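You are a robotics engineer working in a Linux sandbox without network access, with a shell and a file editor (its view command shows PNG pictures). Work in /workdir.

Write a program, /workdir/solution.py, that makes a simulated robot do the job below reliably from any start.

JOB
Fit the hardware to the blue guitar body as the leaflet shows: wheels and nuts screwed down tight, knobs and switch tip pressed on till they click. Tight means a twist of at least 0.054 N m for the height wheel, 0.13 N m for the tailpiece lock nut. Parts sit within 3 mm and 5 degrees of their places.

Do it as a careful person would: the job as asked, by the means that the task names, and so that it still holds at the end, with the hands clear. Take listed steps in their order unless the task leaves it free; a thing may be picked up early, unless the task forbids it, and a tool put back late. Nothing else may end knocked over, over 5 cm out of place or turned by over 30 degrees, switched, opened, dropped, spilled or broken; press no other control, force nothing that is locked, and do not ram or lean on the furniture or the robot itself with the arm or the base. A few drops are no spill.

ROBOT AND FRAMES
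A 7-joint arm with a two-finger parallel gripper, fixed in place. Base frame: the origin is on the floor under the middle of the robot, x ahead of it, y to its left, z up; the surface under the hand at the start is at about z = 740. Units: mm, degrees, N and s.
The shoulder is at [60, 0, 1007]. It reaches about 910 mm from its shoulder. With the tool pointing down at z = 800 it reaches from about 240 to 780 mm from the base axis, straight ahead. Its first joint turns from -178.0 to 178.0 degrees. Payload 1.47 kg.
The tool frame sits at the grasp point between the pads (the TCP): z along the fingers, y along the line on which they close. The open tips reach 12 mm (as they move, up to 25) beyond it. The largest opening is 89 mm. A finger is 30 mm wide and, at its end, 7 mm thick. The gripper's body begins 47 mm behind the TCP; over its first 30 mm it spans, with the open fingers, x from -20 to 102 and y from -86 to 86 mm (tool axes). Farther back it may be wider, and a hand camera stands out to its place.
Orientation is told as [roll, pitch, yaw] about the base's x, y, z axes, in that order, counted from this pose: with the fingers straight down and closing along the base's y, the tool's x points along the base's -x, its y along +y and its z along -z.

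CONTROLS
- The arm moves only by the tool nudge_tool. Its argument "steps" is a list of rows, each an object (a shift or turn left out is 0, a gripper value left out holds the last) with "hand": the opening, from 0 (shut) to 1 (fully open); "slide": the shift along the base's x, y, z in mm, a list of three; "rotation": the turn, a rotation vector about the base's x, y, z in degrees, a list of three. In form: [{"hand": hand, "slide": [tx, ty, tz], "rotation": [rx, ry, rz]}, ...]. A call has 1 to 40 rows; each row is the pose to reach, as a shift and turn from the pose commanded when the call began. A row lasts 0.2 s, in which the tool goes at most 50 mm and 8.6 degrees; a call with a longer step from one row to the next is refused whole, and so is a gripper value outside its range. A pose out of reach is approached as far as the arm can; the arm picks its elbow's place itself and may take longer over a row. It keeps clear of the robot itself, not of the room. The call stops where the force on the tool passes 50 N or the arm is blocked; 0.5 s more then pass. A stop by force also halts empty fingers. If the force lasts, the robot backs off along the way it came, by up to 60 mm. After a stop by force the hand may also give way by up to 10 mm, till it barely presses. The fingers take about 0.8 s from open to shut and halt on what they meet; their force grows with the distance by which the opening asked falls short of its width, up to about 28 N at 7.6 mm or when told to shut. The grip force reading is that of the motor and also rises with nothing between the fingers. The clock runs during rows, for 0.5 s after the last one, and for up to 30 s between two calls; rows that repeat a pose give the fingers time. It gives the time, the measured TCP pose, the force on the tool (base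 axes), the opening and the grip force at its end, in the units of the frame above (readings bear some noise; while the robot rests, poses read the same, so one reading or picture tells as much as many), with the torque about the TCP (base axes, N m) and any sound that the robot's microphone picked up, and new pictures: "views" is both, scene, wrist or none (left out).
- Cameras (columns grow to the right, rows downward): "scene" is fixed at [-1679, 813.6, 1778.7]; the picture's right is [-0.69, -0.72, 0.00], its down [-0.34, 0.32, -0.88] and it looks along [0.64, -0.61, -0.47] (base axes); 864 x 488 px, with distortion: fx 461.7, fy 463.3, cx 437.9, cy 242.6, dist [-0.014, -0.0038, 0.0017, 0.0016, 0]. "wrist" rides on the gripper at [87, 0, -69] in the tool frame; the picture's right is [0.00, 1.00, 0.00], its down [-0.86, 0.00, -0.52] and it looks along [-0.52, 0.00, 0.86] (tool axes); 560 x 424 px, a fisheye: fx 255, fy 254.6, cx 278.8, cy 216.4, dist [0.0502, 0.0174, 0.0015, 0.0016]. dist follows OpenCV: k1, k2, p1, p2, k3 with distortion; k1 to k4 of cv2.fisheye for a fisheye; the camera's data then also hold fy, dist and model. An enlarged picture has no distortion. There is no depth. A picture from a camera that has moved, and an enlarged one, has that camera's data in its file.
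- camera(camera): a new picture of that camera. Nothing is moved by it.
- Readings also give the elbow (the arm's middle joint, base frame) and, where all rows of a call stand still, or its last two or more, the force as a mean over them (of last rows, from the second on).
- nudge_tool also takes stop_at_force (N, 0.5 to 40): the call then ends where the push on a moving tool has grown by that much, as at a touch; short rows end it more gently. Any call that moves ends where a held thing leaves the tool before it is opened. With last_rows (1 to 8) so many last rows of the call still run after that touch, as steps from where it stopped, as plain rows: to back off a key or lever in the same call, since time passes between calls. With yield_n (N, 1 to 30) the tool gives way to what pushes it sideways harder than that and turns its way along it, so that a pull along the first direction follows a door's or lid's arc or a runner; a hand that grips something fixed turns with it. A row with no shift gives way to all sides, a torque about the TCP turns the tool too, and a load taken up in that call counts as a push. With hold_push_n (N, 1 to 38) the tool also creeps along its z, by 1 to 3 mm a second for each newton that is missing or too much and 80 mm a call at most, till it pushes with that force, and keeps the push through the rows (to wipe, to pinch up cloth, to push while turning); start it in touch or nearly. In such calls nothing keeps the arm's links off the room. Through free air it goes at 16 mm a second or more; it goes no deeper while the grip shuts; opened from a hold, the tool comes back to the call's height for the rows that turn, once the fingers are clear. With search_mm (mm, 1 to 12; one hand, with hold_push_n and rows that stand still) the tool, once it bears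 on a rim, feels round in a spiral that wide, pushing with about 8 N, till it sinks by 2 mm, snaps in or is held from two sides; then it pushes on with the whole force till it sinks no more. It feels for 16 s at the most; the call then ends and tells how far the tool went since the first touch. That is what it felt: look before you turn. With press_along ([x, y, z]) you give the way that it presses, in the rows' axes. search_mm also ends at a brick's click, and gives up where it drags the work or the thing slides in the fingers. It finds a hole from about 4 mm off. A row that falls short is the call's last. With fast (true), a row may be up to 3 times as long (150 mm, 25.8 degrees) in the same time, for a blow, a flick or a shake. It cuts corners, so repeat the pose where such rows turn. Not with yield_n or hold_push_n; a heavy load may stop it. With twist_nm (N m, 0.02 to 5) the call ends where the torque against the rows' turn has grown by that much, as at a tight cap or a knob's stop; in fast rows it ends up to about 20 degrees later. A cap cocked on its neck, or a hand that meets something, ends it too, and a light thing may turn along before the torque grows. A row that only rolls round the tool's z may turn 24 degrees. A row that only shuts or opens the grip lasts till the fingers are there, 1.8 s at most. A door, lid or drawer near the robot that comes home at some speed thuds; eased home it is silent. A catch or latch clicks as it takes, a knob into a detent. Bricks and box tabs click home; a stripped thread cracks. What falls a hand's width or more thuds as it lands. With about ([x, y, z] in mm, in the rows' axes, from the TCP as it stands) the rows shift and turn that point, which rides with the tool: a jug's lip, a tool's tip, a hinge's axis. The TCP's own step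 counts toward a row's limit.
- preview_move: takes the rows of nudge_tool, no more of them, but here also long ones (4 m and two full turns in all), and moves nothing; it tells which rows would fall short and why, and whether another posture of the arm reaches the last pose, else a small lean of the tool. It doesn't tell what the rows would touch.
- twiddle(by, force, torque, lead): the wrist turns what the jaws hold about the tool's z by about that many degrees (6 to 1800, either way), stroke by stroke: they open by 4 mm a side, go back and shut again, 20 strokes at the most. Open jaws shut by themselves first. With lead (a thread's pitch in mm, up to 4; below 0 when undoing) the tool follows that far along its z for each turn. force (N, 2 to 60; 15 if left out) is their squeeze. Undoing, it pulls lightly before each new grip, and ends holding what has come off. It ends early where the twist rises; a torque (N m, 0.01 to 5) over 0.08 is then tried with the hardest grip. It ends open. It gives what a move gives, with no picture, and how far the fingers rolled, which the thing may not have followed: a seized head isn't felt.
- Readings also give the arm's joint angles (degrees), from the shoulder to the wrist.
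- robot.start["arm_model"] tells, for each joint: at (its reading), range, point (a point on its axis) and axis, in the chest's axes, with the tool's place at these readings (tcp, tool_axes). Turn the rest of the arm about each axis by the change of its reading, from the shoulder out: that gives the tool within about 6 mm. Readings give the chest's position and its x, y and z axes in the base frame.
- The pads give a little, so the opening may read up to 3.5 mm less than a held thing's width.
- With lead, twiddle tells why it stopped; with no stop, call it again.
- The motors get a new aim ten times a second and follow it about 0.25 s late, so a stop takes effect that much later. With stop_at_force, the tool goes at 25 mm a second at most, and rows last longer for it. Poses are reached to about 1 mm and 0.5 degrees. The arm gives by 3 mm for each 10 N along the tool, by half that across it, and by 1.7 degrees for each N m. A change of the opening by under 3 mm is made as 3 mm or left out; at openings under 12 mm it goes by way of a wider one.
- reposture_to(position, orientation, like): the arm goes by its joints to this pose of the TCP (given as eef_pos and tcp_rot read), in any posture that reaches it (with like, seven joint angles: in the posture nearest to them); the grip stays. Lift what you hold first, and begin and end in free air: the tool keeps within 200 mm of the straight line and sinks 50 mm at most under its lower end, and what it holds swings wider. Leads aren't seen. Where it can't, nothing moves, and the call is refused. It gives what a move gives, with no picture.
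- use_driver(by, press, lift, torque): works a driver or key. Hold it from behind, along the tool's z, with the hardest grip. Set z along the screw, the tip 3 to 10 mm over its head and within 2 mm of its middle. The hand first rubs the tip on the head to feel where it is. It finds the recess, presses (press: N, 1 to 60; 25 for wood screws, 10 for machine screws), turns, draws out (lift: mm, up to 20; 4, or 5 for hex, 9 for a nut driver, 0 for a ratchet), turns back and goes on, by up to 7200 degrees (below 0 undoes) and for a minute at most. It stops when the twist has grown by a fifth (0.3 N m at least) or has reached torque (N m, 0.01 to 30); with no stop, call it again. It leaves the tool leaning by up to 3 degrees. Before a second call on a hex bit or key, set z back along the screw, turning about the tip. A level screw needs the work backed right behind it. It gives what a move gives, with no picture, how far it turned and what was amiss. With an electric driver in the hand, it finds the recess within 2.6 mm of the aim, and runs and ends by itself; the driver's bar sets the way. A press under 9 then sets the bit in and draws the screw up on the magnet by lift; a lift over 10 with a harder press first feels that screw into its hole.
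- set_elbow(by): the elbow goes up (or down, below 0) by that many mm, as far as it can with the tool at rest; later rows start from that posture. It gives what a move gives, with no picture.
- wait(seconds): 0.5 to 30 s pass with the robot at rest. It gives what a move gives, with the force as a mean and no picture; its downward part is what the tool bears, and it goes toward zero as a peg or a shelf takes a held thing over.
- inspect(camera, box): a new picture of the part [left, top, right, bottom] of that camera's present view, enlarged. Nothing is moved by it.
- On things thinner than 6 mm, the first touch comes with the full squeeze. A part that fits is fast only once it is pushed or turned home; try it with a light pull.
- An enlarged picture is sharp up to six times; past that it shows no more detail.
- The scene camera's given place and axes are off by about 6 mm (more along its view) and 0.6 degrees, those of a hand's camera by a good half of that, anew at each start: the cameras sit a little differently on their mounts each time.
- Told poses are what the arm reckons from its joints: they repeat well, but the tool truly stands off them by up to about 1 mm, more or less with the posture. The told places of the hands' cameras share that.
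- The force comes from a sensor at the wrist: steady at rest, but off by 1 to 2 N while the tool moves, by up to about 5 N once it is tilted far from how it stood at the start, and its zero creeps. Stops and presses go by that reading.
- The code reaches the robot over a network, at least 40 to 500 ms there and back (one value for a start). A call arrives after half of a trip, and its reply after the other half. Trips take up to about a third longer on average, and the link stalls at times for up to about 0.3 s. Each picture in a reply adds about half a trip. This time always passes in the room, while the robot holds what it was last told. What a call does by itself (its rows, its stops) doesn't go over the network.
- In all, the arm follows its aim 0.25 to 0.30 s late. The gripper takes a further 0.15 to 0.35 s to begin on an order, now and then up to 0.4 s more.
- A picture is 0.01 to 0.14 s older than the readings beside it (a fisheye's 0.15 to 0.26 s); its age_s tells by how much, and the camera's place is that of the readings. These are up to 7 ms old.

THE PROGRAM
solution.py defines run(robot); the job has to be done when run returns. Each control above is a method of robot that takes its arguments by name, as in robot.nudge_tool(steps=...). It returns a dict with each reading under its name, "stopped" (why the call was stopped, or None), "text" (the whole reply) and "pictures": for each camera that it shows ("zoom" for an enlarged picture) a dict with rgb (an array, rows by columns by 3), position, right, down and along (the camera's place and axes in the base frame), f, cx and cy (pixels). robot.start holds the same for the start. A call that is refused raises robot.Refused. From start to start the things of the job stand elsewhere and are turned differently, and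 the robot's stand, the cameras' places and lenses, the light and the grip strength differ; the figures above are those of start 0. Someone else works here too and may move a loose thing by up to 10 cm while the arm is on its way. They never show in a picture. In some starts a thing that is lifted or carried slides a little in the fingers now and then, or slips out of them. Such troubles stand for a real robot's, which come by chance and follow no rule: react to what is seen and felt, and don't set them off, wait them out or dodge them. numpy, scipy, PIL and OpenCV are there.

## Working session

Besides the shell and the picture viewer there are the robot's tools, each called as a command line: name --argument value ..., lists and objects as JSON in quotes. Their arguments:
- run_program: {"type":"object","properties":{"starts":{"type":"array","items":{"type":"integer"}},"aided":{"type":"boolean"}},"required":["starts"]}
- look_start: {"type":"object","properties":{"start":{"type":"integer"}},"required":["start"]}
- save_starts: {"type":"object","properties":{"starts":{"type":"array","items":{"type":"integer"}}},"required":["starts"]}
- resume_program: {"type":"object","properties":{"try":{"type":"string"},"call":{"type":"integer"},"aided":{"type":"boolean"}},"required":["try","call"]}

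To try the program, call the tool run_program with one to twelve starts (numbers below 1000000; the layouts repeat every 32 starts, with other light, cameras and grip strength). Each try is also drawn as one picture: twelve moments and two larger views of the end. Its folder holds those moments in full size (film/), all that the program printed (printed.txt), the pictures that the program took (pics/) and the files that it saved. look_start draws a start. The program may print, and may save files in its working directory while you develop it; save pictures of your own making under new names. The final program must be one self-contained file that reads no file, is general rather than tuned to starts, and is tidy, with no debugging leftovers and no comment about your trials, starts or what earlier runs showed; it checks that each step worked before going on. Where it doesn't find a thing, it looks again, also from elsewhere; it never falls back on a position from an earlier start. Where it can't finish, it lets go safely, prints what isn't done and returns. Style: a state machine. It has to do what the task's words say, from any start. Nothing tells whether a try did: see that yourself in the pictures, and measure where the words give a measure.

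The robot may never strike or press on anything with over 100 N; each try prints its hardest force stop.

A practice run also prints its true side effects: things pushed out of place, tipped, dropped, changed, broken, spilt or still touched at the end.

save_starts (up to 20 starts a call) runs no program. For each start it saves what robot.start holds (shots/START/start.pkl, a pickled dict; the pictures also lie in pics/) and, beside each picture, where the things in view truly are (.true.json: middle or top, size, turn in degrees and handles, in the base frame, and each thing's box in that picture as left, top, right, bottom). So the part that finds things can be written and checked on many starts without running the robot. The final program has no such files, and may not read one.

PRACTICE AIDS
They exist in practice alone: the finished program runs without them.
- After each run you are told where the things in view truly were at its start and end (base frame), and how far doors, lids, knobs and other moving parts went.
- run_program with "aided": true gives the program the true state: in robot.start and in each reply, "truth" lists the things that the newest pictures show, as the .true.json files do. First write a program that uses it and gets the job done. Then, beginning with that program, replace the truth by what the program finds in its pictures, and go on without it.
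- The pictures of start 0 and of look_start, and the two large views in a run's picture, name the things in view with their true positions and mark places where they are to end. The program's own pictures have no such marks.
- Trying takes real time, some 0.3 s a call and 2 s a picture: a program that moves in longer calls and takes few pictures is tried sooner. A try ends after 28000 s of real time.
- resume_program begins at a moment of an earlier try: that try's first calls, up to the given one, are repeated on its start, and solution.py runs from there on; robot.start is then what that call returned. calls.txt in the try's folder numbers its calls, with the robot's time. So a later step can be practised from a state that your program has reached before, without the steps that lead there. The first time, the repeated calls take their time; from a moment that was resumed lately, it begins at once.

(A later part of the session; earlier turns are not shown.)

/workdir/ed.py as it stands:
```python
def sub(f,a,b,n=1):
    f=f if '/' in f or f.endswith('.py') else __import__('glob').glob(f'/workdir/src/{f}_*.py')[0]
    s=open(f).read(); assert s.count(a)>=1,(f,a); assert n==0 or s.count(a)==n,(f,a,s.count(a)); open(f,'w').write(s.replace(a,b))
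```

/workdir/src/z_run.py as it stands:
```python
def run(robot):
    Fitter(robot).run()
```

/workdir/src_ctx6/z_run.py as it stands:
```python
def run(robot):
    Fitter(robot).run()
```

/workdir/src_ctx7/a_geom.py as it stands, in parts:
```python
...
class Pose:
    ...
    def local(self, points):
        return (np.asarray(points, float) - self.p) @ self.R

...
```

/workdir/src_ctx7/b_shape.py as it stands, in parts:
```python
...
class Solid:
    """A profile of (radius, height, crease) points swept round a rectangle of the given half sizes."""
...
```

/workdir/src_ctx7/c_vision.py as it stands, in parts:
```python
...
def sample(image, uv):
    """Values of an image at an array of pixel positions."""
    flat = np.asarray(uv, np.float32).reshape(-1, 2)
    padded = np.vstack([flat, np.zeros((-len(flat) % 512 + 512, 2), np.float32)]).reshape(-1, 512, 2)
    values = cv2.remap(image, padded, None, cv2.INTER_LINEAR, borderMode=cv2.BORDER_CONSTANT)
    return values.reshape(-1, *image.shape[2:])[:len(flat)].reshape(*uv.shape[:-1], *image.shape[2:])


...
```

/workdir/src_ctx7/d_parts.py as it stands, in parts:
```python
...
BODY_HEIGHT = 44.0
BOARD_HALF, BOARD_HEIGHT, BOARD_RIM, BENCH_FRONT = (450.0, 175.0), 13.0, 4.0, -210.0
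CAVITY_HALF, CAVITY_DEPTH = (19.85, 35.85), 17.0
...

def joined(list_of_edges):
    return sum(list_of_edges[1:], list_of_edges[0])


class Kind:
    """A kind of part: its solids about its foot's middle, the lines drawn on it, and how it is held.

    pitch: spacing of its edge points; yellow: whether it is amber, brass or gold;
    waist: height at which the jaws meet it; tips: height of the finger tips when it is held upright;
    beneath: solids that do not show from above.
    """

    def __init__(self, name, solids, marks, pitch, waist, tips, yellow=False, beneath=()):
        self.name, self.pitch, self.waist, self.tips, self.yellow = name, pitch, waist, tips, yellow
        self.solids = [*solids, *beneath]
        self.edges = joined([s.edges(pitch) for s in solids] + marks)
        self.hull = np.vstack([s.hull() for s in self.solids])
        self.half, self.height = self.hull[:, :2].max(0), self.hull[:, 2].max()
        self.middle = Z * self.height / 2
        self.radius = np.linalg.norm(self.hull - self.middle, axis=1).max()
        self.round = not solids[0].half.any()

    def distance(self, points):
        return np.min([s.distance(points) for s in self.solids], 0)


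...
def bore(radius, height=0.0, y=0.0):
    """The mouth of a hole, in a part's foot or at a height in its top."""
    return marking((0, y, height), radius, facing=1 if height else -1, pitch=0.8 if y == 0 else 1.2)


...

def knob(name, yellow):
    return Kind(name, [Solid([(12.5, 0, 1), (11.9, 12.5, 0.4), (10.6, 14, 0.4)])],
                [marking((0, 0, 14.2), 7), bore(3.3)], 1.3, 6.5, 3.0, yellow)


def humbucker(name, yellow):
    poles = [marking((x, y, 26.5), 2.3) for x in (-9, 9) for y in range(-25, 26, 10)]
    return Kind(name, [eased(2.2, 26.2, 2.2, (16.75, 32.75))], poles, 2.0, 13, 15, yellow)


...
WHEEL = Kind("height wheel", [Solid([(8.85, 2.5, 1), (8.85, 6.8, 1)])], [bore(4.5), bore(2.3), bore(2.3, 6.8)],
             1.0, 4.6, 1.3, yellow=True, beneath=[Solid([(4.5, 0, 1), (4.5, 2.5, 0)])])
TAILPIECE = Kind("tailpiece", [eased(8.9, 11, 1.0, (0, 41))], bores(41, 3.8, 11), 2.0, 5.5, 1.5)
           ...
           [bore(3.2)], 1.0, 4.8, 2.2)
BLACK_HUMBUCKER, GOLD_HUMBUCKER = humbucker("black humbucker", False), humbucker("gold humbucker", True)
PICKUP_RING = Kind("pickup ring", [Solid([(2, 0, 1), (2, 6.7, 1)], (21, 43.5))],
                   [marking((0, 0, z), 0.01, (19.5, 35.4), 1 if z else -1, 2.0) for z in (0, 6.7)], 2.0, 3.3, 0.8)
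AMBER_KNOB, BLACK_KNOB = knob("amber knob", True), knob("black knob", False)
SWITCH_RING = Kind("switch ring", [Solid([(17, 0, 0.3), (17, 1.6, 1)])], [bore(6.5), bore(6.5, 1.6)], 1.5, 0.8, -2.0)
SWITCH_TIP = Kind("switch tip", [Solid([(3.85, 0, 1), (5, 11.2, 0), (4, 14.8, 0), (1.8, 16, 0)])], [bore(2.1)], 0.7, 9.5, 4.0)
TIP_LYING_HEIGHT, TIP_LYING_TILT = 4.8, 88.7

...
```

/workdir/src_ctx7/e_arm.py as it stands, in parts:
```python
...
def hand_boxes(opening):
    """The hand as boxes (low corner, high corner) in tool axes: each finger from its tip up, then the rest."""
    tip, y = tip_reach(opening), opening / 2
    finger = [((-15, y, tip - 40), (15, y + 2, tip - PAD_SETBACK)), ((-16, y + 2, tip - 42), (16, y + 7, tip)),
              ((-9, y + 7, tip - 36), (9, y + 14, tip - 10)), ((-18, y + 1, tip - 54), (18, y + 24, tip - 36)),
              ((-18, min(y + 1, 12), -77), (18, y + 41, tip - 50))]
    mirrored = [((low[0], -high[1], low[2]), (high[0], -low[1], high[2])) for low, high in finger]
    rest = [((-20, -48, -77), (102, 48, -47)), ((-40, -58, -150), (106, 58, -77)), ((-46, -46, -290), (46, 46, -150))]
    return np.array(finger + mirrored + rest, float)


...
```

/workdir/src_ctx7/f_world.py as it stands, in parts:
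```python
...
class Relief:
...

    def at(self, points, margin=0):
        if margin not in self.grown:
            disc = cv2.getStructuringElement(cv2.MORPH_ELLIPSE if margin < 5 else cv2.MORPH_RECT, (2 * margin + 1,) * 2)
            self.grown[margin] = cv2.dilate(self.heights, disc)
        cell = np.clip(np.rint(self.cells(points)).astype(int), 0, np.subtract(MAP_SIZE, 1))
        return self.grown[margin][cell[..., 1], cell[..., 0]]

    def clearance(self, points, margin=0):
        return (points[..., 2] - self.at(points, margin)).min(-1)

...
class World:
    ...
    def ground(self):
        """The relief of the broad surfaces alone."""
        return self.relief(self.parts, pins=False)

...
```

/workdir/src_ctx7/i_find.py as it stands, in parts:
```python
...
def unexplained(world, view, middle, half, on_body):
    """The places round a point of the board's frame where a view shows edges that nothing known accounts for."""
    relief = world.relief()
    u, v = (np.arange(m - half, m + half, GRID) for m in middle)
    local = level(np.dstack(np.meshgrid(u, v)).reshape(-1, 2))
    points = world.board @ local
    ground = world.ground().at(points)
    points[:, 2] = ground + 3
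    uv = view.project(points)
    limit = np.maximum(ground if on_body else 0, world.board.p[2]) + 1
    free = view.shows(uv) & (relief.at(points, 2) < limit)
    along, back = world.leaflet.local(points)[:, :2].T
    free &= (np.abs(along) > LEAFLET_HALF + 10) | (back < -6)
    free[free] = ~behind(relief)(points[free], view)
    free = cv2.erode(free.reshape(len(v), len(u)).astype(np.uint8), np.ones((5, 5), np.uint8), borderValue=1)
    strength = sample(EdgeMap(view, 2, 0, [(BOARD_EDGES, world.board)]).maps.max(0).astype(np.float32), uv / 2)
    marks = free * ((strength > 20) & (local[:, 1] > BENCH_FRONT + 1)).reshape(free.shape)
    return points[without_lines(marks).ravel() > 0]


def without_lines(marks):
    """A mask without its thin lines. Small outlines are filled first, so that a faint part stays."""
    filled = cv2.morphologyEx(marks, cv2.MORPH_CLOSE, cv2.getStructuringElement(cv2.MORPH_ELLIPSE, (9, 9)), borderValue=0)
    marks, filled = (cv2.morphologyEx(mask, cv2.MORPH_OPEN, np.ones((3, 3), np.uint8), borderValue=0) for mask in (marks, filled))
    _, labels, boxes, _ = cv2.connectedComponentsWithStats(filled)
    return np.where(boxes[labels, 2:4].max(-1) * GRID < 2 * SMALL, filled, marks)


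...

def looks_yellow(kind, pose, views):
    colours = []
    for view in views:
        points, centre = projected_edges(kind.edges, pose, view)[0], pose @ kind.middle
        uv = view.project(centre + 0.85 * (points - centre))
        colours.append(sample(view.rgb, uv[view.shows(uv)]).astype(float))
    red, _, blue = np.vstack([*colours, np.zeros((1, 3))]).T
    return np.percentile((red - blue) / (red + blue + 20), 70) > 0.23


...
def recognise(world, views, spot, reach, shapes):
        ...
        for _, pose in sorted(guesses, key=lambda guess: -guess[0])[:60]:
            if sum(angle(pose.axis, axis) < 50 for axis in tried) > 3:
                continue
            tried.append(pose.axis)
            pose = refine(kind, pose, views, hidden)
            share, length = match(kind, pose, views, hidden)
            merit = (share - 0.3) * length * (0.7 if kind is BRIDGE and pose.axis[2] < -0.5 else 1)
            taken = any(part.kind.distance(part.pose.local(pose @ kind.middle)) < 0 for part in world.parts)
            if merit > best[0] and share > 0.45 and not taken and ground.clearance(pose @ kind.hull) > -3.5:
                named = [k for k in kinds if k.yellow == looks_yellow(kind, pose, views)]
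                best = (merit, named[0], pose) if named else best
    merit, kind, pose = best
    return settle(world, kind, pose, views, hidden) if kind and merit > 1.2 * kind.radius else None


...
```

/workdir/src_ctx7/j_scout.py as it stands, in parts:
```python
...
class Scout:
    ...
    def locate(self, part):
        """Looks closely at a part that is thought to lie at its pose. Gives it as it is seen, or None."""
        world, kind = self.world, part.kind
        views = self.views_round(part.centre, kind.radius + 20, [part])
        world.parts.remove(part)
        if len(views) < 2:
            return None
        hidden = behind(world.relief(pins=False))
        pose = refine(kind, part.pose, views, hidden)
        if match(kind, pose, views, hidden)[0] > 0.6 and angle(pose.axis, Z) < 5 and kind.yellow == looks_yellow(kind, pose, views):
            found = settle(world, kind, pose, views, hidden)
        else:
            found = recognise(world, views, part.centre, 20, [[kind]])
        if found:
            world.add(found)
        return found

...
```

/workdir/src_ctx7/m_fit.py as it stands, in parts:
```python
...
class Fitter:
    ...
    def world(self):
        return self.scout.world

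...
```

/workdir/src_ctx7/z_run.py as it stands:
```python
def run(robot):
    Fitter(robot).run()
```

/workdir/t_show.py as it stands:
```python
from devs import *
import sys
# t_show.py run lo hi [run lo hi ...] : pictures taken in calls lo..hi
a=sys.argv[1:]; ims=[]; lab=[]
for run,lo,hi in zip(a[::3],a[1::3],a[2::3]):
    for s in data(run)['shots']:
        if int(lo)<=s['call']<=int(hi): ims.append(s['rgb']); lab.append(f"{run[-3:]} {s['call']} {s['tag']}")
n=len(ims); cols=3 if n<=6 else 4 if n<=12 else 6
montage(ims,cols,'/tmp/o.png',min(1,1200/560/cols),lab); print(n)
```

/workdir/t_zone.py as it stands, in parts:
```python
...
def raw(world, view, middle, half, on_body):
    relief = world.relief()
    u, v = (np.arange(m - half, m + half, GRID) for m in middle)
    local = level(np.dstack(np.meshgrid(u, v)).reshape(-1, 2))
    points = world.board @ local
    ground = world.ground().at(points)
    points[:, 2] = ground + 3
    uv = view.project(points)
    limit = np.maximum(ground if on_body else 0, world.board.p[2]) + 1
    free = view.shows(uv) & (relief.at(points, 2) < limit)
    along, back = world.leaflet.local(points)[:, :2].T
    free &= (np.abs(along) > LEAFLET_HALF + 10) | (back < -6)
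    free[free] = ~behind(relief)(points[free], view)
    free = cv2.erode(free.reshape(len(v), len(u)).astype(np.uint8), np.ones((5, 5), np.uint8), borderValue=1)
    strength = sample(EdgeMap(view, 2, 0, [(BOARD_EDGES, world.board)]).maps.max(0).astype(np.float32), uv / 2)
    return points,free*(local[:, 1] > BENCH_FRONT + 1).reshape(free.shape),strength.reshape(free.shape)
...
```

```bash
cd /workdir; export OMP_NUM_THREADS=1 OPENBLAS_NUM_THREADS=1; f(){ echo "== $1 $2"; awk -v a=$2 -v n=$3 '$1>=a-n && $1<=a' runs/029_start$1/trace.txt | cut -c1-220; }; f 134 511 4;  f 134 525 3; grep "PICK switch tip" runs/029_start134/trace.txt | grep stopped | cut -c1-220;  f 136 157 3; grep found runs/029_start134/log.txt | tail -9; ./py t_show.py 029_start134 507 511 029_start136 153 157  029_start140 120 127
```

```text
== 134 511
508 1205.4 PICK switch tip nudge_tool (13, 0.2137232845894263, [111.4, -6.0, -60.2], [-25.9, -43.1, 21.0]) -> [654.5, 78.5, 815.0] [-0.5, 50.0, 160.0] F [-2.5, 1.4, 0.1] w 19.2 j [-75.1, -57.7, 117.3] 
509 1208.0 PICK switch tip set_elbow 300 -> [654.2, 78.3, 814.3] [-0.6, 49.9, 159.9] F [-2.6, 1.5, -0.2] w 19.2 j [-32.4, 51.1, 0.1] 
511 1213.2 PICK switch tip nudge_tool (22, None, [-0.2, -0.1, -31.6], [0.0, 0.0, 0.0]) 2.5 -> [653.7, 78.1, 786.1] [-0.6, 49.8, 160.0] F [-2.5, 1.6, 0.2] w 19.2 j [-27.8, 47.9, 3.6] stopped in row 22: the force on the to
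== 134 525
523 1236.0 PICK switch tip nudge_tool (13, 0.2137232845894263, [103.6, 51.1, -59.6], [-14.7, -47.8, -5.0]) -> [653.6, 78.3, 814.1] [0.0, 50.0, 160.2] F [-2.4, 1.5, 0.0] w 19.2 j [-42.0, -113.6, 150.5] 
524 1237.2 PICK switch tip set_elbow 300 -> [653.6, 78.4, 814.4] [0.0, 50.0, 160.1] F [-2.5, 1.2, -0.1] w 19.2 j [-22.0, -111.9, 141.2] 
494 1174.9 PICK switch tip nudge_tool (7, None, [0.0, 0.0, -3.0], [0.0, 0.0, 0.0]) 2.5 -> [795.0, -37.4, 767.2] [0.0, 9.9, 161.6] F [-0.6, -0.3, 1.1] w 18.7 j [-8.9, 6.3, 13.9] stopped in row 7: the force on the tool cha
511 1213.2 PICK switch tip nudge_tool (22, None, [-0.2, -0.1, -31.6], [0.0, 0.0, 0.0]) 2.5 -> [653.7, 78.1, 786.1] [-0.6, 49.8, 160.0] F [-2.5, 1.6, 0.2] w 19.2 j [-27.8, 47.9, 3.6] stopped in row 22: the force on the to
526 1242.0 PICK switch tip nudge_tool (21, None, [-0.0, -0.1, -31.5], [0.0, 0.0, 0.0]) 2.5 -> [654.0, 78.2, 786.3] [0.0, 49.9, 160.1] F [-2.4, 1.2, 0.2] w 19.2 j [-19.8, -116.8, 147.3] stopped in row 21: the force on the
538 1264.9 PICK switch tip nudge_tool (21, None, [0.0, 0.0, -31.4], [0.0, 0.0, 0.0]) 2.5 -> [653.5, 77.5, 786.0] [-0.2, 49.9, 160.1] F [-2.5, 1.3, -0.1] w 19.2 j [-11.6, -117.3, 144.7] stopped in row 21: the force on the
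550 1288.0 PICK switch tip nudge_tool (21, None, [-0.0, 0.1, -31.4], [0.0, 0.0, 0.0]) 2.5 -> [653.4, 78.3, 786.0] [0.3, 49.7, 159.4] F [-2.3, 1.3, 0.0] w 19.2 j [-6.2, -114.7, 141.2] stopped in row 21: the force on the t
563 1313.0 PICK switch tip nudge_tool (22, None, [0.0, -0.1, -31.5], [0.0, 0.0, 0.0]) 2.5 -> [653.9, 78.2, 786.1] [0.1, 49.9, 159.6] F [-2.5, 0.8, 0.2] w 19.2 j [0.4, -115.9, 139.9] stopped in row 22: the force on the to
575 1336.1 PICK switch tip nudge_tool (21, None, [-0.0, -0.0, -31.5], [0.0, 0.0, 0.0]) 2.5 -> [654.0, 77.9, 786.1] [0.0, 49.8, 160.8] F [-2.4, 1.2, -0.2] w 19.2 j [-17.7, -118.1, 147.1] stopped in row 21: the force on th
587 1359.5 PICK switch tip nudge_tool (22, None, [0.0, 0.0, -31.5], [0.0, 0.0, 0.0]) 2.5 -> [653.6, 77.8, 786.2] [-0.2, 49.8, 160.4] F [-2.4, 1.2, 0.2] w 19.2 j [-8.1, -117.6, 143.5] stopped in row 22: the force on the t
599 1382.4 PICK switch tip nudge_tool (21, None, [-0.1, 0.1, -31.5], [0.0, 0.0, 0.0]) 2.5 -> [653.6, 77.7, 785.5] [0.2, 49.5, 160.5] F [-2.4, 1.3, 0.1] w 19.2 j [-4.0, -116.6, 141.2] stopped in row 21: the force on the t
== 136 157
154 392.6 PICK bridge nudge_tool (32, 0.20022497187851587, [-242.1, 262.5, -64.5], [-0.0, -0.0, 169.6]) -> [52.3, 361.3, 812.6] [0.2, 0.0, -65.1] F [0.7, 0.2, -0.1] w 18.0 j [-12.6, -1.9, -22.2] 
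155 394.5 PICK bridge nudge_tool (6, None, [-32.3, 35.0, -10.3], [-0.0, 0.0, 22.6]) -> [20.1, 396.9, 802.2] [0.1, -0.1, -42.5] F [0.3, 0.1, -0.2] w 18.0 j [-9.3, 0.9, -42.3] 
157 399.1 PICK bridge nudge_tool (20, None, [-0.0, -0.2, -29.0], [0.0, 0.0, 0.0]) 2.5 -> [20.0, 396.5, 778.1] [0.1, -0.1, -42.6] F [0.7, -0.3, 0.2] w 18.0 j [-13.3, 3.5, -44.2] stopped in row 19: the force on the tool ch
  found tailpiece [-433.3 -116.     5. ] T0
  found black knob [240.6 121.1   7.5] T0
  found black knob [222.8 189.9  -6.4] T0
  found black humbucker [-251.9  146.2   13.7] T0
  found bridge [-248.7 -100.7    7.2] T0
  found lock nut [271.4  -8.9   5.1] T0
  found lock nut [-231.6  -23.8    5.3] T0
  found switch ring [357.8  61.7   0.9] T0
  found switch tip [299.9  34.7   4.7] T89
4
```

View /tmp/o.png

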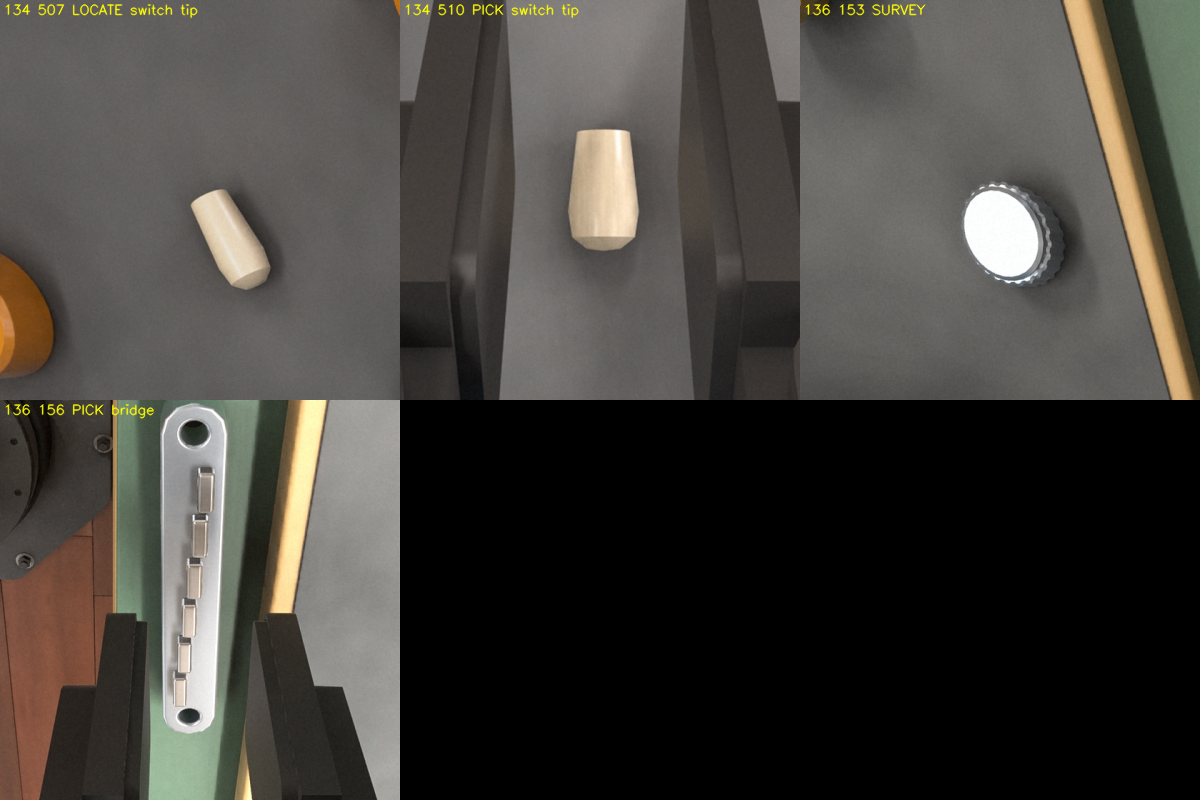

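```bash
cd /workdir; export OMP_NUM_THREADS=1 OPENBLAS_NUM_THREADS=1; cat t_zone.py; python3 - <<'E'
from ed import sub
# hand model
sub('e',"((-9, y + 7, tip - 36), (9, y + 14, tip - 10))","((-9, y + 7, tip - 36), (9, y + 14, tip - 6.5))")
sub('e',"((-40, -58, -150), (106, 58, -77))","((-54, -58, -150), (106, 58, -77))")
# eroded relief
sub('f',"""    def at(self, points, margin=0):
        if margin not in self.grown:
            disc = cv2.getStructuringElement(cv2.MORPH_ELLIPSE if margin < 5 else cv2.MORPH_RECT, (2 * margin + 1,) * 2)
            self.grown[margin] = cv2.dilate(self.heights, disc)""","""    def at(self, points, margin=0):
        \"\"\"The greatest height within a margin of each point; with a margin below zero, the least.\"\"\"
        if margin not in self.grown:
            disc = cv2.getStructuringElement(cv2.MORPH_ELLIPSE if abs(margin) < 5 else cv2.MORPH_RECT, (2 * abs(margin) + 1,) * 2)
            self.grown[margin] = (cv2.dilate if margin > 0 else cv2.erode)(self.heights, disc)""")
sub('i',"ground.clearance(pose @ kind.hull) > -3.5","ground.clearance(pose @ kind.hull, -3) > -3.5")
# tints
sub('d',"""    pitch: spacing of its edge points; yellow: whether it is amber, brass or gold;""","""    pitch: spacing of its edge points; tint: how much redder than blue it may look;""")
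sub('d',"tips, yellow=False, beneath=()):","tips, tint=GREY, beneath=()):")
sub('d',"self.tips, self.yellow = name, pitch, waist, tips, yellow","self.tips, self.tint = name, pitch, waist, tips, tint")
sub('d',"def knob(name, yellow):","def knob(name, tint):")
sub('d',"6.5, 3.0, yellow)","6.5, 3.0, tint)")
sub('d',"def humbucker(name, yellow):","def humbucker(name, tint):")
sub('d',"13, 15, yellow)","13, 15, tint)")
sub('d',"1.3, yellow=True, beneath","1.3, YELLOW, beneath")
sub('d','humbucker("black humbucker", False), humbucker("gold humbucker", True)','humbucker("black humbucker", GREY), humbucker("gold humbucker", YELLOW)')
sub('d','knob("amber knob", True), knob("black knob", False)','knob("amber knob", YELLOW), knob("black knob", GREY)')
sub('d',"2.0, 3.3, 0.8)","2.0, 3.3, 0.8, CREAM)")
sub('d',"1.5, 0.8, -2.0)","1.5, 0.8, -2.0, CREAM)")
sub('d',"""SWITCH_TIP = Kind("switch tip", [Solid([(3.85, 0, 1), (5, 11.2, 0), (4, 14.8, 0), (1.8, 16, 0)])], [bore(2.1)], 0.7, 9.5, 4.0)""",
"""SWITCH_TIP = Kind("switch tip", [Solid([(3.85, 0, 1), (5, 11.2, 0), (4, 14.8, 0), (1.8, 16, 0)])],
                  [bore(2.1)], 0.7, 9.5, 4.0, CREAM)""")
sub('d',"""

def joined(""","""
GREY, CREAM, YELLOW = (-1, 0.23), (-1, 0.45), (0.23, 1)


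def joined(""")
sub('i',"def looks_yellow(kind, pose, views):","def has_tint(kind, pose, views):")
sub('i',"return np.percentile((red - blue) / (red + blue + 20), 70) > 0.23","return kind.tint[0] < np.percentile((red - blue) / (red + blue + 20), 70) <= kind.tint[1]")
sub('i',"if k.yellow == looks_yellow(kind, pose, views)]","if has_tint(k, pose, views)]")
sub('j',"kind.yellow == looks_yellow(kind, pose, views)","has_tint(kind, pose, views)")
# colour cue
sub('i','''    """The places round a point of the board's frame where a view shows edges that nothing known accounts for."""
    relief = world.relief()''','''    """The places round a point of the board's frame where a view shows edges or colours that nothing known accounts for."""
    relief, surfaces = world.relief(), world.ground()''')
sub('i',"ground = world.ground().at(points)\n    points[:, 2]","ground = surfaces.at(points)\n    points[:, 2]")
sub('i',"""    marks = free * ((strength > 20) & (local[:, 1] > BENCH_FRONT + 1)).reshape(free.shape)
    return points[without_lines(marks).ravel() > 0]
""","""    free *= ((local[:, 1] > BENCH_FRONT + 1) & (np.abs(local[:, 0]) < BENCH_HALF)).reshape(free.shape)
    flat = (free.ravel() > 0) & (surfaces.at(points, 8) == surfaces.at(points, -8))
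    odd = off_colour(sample(cv2.blur(view.rgb, (3, 3)), uv), np.where(flat, ground, 0))
    return points[without_lines(free * ((strength > 20) | odd).reshape(free.shape)).ravel() > 0]


def off_colour(colours, surfaces):
    \"\"\"Which colours differ from the usual one of their surface (a number above zero), other than by shade.\"\"\"
    colours, odd = np.sqrt(colours + 12.0), np.zeros(len(colours), bool)
    for on in (surfaces == surface for surface in np.unique(surfaces[surfaces > 0])):
        usual = np.median(colours[on], 0)
        shade = np.clip(colours[on] @ usual / (usual @ usual), 0.3, 1.2)
        odd[on] = np.linalg.norm(colours[on] - shade[:, None] * usual, axis=1) > 2.2
    return odd
""")
sub('d',"BOARD_HALF, BOARD_HEIGHT, BOARD_RIM, BENCH_FRONT = (450.0, 175.0), 13.0, 4.0, -210.0","BOARD_HALF, BOARD_HEIGHT, BOARD_RIM = (450.0, 175.0), 13.0, 4.0\nBENCH_FRONT, BENCH_HALF = -210.0, 645.0")
E
grep -n "yellow" src/*.py
```

```text
from devs import *
import sys
from t_plan import world_of
def zone_views(run):
    c=[c for c in pickle.load(open(f'/workdir/runs/{run}/ckpt.pkl','rb')).values() if c['state']=='SURVEY'][0]
    n=int(run.split('start')[1])%32; F=restore(Fitter(FakeRobot(n)),c); w=F.world
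    w.parts=[Part(kind, w.board @ Pose((*at, STAND_HEIGHT))) for at, kind, _ in STANDS if kind]
    fs=sorted(glob.glob(f'/workdir/runs/{run}/pics/*_zoom.png'),key=lambda f:int(os.path.basename(f).split('_')[0])); out=[]
    for f in fs[14:30]:
        j=json.load(open(f.replace('.png','.json')))
        for z in NEAR_ZONES[len(out):len(out)+1]:
            for k in (1,.8,.6):
                if np.linalg.norm(w.board@(z[0]*k,z[1]*k,300)-j['position'])<8: out.append((z,View(load(f),F.eyes.seat,F.eyes.mount,88.9))); break
    w.board=fit_pose(BOARD_EDGES,w.board,[v for _,v in out],(3,2,1),(1,1,.01,.001,.001,.1),behind(w.relief()))
    return F,out,world_of(n).parts
def raw(world, view, middle, half, on_body):
    relief = world.relief()
    u, v = (np.arange(m - half, m + half, GRID) for m in middle)
    local = level(np.dstack(np.meshgrid(u, v)).reshape(-1, 2))
    points = world.board @ local
    ground = world.ground().at(points)
    points[:, 2] = ground + 3
    uv = view.project(points)
    limit = np.maximum(ground if on_body else 0, world.board.p[2]) + 1
    free = view.shows(uv) & (relief.at(points, 2) < limit)
    along, back = world.leaflet.local(points)[:, :2].T
    free &= (np.abs(along) > LEAFLET_HALF + 10) | (back < -6)
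    free[free] = ~behind(relief)(points[free], view)
    free = cv2.erode(free.reshape(len(v), len(u)).astype(np.uint8), np.ones((5, 5), np.uint8), borderValue=1)
    strength = sample(EdgeMap(view, 2, 0, [(BOARD_EDGES, world.board)]).maps.max(0).astype(np.float32), uv / 2)
    return points,free*(local[:, 1] > BENCH_FRONT + 1).reshape(free.shape),strength.reshape(free.shape)
if __name__=='__main__':
    out={}
    for s in (64,65,66,67,68,69,70,71,73,74,75,79):
        F,vs,truth=zone_views(f'026_start{s}'); w=F.world
        out[s]=([raw(w,v,z,ZONE_HALF,False) for z,v in vs],[(p.kind.name,p.centre,p.kind.radius) for p in truth if p.kind not in (WHEEL,SPACER,PICKUP_RING,SWITCH_RING)],(w.board.p,w.board.R))
        print(s,len(vs))
    pickle.dump(out,open('/tmp/zones.pkl','wb'))
```

```bash
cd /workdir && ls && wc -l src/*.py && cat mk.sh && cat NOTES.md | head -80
```

```text
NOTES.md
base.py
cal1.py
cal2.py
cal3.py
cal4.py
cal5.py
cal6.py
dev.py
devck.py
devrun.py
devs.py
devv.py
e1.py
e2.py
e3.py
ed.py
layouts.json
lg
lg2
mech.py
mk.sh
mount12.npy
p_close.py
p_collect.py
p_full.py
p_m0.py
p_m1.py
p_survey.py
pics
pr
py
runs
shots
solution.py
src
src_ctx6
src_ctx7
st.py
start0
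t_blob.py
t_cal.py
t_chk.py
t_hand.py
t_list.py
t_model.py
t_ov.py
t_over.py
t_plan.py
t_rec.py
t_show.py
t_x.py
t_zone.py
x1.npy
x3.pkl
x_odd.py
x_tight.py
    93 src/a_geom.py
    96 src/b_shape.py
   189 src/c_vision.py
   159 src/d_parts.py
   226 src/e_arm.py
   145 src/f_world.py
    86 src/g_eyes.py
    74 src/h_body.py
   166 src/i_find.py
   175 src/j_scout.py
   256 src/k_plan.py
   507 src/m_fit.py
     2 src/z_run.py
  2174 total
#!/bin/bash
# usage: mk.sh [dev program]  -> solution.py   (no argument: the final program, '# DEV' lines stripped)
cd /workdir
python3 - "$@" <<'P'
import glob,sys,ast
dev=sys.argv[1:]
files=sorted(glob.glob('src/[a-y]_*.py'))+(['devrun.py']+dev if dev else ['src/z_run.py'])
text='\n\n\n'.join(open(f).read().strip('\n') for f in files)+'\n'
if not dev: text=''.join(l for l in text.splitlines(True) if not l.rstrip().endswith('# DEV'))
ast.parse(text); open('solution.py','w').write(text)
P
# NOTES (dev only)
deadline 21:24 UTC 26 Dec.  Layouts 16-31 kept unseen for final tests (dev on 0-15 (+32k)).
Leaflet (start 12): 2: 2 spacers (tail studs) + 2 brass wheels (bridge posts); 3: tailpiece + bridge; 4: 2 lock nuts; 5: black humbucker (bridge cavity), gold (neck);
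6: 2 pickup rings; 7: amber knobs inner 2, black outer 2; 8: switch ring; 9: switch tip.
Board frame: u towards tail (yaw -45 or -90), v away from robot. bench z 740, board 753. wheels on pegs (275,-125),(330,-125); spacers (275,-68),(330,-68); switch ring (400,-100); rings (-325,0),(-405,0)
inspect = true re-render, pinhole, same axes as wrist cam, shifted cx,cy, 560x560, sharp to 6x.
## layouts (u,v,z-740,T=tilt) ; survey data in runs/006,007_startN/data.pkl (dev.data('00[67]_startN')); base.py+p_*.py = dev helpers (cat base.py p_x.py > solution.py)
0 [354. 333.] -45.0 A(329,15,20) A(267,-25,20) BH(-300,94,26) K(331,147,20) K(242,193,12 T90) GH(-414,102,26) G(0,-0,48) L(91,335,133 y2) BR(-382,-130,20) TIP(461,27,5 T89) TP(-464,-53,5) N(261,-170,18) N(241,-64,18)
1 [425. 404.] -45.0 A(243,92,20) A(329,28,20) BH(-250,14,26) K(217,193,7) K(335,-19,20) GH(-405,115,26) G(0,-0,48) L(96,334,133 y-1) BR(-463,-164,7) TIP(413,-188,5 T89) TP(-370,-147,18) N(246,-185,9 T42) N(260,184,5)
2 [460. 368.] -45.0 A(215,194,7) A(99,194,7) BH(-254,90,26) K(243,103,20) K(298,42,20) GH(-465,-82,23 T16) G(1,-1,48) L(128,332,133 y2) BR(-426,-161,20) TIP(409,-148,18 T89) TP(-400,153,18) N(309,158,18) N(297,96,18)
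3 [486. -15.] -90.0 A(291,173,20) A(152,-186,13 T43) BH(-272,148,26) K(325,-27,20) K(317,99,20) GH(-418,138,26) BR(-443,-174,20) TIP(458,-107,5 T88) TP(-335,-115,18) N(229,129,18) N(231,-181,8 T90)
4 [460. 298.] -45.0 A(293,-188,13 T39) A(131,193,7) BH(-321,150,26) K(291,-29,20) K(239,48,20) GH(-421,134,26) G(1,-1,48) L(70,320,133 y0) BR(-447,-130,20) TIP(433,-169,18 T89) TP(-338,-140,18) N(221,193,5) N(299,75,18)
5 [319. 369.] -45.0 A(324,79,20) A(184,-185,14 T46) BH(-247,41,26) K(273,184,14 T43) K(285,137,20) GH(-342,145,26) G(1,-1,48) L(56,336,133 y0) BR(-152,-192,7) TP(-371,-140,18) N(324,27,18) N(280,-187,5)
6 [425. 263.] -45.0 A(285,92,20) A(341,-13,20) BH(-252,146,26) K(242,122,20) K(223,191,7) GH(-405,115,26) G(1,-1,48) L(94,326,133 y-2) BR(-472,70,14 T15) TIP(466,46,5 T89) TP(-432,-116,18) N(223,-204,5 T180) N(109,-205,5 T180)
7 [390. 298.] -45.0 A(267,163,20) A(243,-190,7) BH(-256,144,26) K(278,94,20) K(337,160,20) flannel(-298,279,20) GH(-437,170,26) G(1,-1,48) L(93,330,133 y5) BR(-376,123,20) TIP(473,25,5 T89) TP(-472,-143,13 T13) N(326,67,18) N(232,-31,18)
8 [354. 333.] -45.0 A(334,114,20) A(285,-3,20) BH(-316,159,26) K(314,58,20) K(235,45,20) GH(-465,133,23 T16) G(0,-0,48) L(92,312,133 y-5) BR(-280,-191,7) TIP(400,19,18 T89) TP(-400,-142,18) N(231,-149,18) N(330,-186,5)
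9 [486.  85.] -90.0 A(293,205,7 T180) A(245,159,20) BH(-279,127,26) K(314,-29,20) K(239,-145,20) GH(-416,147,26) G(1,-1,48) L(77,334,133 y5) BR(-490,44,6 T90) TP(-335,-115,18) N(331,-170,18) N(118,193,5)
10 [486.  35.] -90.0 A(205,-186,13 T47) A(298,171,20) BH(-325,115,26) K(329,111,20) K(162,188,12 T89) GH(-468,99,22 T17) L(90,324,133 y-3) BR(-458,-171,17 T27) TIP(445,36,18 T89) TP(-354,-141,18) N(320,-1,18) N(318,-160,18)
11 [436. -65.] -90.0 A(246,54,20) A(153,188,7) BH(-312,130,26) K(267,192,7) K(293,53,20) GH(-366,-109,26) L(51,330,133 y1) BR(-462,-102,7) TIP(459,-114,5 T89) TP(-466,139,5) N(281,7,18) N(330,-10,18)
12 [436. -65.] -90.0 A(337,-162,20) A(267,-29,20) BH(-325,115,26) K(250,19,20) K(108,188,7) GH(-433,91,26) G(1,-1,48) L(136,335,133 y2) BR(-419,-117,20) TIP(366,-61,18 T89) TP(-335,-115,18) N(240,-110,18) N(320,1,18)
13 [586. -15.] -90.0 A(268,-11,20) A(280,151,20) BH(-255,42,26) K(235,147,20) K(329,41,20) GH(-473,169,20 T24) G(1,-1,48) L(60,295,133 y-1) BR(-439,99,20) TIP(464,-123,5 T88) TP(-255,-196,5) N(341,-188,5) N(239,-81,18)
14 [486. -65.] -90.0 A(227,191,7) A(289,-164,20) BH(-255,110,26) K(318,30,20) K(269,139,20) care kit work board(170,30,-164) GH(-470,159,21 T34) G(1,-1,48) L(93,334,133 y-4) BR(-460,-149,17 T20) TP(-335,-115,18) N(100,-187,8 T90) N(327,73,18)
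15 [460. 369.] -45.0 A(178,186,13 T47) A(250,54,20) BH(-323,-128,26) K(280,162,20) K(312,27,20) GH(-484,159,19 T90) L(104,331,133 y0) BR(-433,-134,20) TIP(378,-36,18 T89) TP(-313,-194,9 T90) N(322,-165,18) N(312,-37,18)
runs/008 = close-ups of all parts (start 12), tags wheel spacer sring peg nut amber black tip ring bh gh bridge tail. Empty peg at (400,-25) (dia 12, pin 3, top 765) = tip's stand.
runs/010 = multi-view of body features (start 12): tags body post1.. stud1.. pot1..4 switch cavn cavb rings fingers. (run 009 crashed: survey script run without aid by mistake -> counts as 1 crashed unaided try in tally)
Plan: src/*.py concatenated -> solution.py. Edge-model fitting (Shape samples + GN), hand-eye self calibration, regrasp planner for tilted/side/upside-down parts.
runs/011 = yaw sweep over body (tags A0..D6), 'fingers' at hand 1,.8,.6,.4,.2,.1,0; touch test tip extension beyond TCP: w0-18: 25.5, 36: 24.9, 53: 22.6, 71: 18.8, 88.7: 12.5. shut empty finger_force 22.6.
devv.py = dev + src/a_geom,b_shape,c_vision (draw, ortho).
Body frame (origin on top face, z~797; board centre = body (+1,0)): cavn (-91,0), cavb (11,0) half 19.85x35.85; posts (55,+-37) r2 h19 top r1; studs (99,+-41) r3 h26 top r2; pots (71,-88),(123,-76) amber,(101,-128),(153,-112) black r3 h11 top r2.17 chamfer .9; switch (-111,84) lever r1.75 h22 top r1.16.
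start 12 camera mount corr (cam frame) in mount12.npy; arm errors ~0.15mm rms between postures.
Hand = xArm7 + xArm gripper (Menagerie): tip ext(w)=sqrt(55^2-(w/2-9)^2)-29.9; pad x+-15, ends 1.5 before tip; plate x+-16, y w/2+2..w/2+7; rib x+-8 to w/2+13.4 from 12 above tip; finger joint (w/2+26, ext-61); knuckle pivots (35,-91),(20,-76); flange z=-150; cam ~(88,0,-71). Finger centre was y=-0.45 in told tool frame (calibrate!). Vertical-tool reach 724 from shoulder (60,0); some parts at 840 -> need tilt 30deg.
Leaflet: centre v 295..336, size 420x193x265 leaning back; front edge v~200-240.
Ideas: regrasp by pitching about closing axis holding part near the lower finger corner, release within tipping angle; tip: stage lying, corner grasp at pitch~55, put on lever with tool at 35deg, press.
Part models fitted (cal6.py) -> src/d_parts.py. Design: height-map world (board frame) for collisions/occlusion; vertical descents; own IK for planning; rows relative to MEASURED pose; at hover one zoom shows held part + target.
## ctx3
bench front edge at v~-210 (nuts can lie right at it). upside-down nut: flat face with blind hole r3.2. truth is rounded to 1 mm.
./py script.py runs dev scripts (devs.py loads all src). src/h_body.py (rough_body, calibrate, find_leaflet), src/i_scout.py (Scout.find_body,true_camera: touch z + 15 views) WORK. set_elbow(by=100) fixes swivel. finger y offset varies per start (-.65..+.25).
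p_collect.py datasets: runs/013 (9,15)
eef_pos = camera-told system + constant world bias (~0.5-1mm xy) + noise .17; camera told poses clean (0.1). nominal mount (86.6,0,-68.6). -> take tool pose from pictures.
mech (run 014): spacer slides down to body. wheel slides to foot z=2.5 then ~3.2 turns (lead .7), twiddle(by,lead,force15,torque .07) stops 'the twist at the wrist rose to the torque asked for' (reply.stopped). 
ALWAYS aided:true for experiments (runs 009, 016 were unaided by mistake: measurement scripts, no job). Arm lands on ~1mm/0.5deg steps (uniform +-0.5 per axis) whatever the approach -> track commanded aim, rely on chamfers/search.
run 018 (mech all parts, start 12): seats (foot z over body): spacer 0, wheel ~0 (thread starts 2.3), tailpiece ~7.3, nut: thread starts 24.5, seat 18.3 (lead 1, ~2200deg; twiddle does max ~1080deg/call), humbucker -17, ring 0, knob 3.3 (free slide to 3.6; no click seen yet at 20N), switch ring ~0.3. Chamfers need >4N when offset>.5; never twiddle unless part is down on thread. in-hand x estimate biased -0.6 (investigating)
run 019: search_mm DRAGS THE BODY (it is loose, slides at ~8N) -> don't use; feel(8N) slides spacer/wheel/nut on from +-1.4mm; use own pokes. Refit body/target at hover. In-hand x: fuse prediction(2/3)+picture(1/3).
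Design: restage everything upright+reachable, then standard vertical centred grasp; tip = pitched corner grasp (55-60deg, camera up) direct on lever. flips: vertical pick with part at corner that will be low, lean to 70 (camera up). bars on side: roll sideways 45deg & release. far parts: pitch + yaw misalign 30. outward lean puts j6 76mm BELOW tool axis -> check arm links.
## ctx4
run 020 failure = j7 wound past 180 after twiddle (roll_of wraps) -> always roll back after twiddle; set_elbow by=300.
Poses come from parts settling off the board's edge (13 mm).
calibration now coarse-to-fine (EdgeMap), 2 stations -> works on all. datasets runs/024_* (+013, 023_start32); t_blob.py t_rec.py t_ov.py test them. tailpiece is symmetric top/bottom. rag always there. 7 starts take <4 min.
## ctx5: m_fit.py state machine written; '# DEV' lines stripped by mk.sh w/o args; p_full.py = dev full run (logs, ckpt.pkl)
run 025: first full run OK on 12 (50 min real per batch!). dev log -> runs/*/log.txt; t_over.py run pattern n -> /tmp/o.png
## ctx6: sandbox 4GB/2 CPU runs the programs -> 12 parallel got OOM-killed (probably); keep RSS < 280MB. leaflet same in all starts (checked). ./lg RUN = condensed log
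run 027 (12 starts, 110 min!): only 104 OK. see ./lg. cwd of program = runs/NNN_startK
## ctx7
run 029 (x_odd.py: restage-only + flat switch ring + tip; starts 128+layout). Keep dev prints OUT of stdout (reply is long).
```

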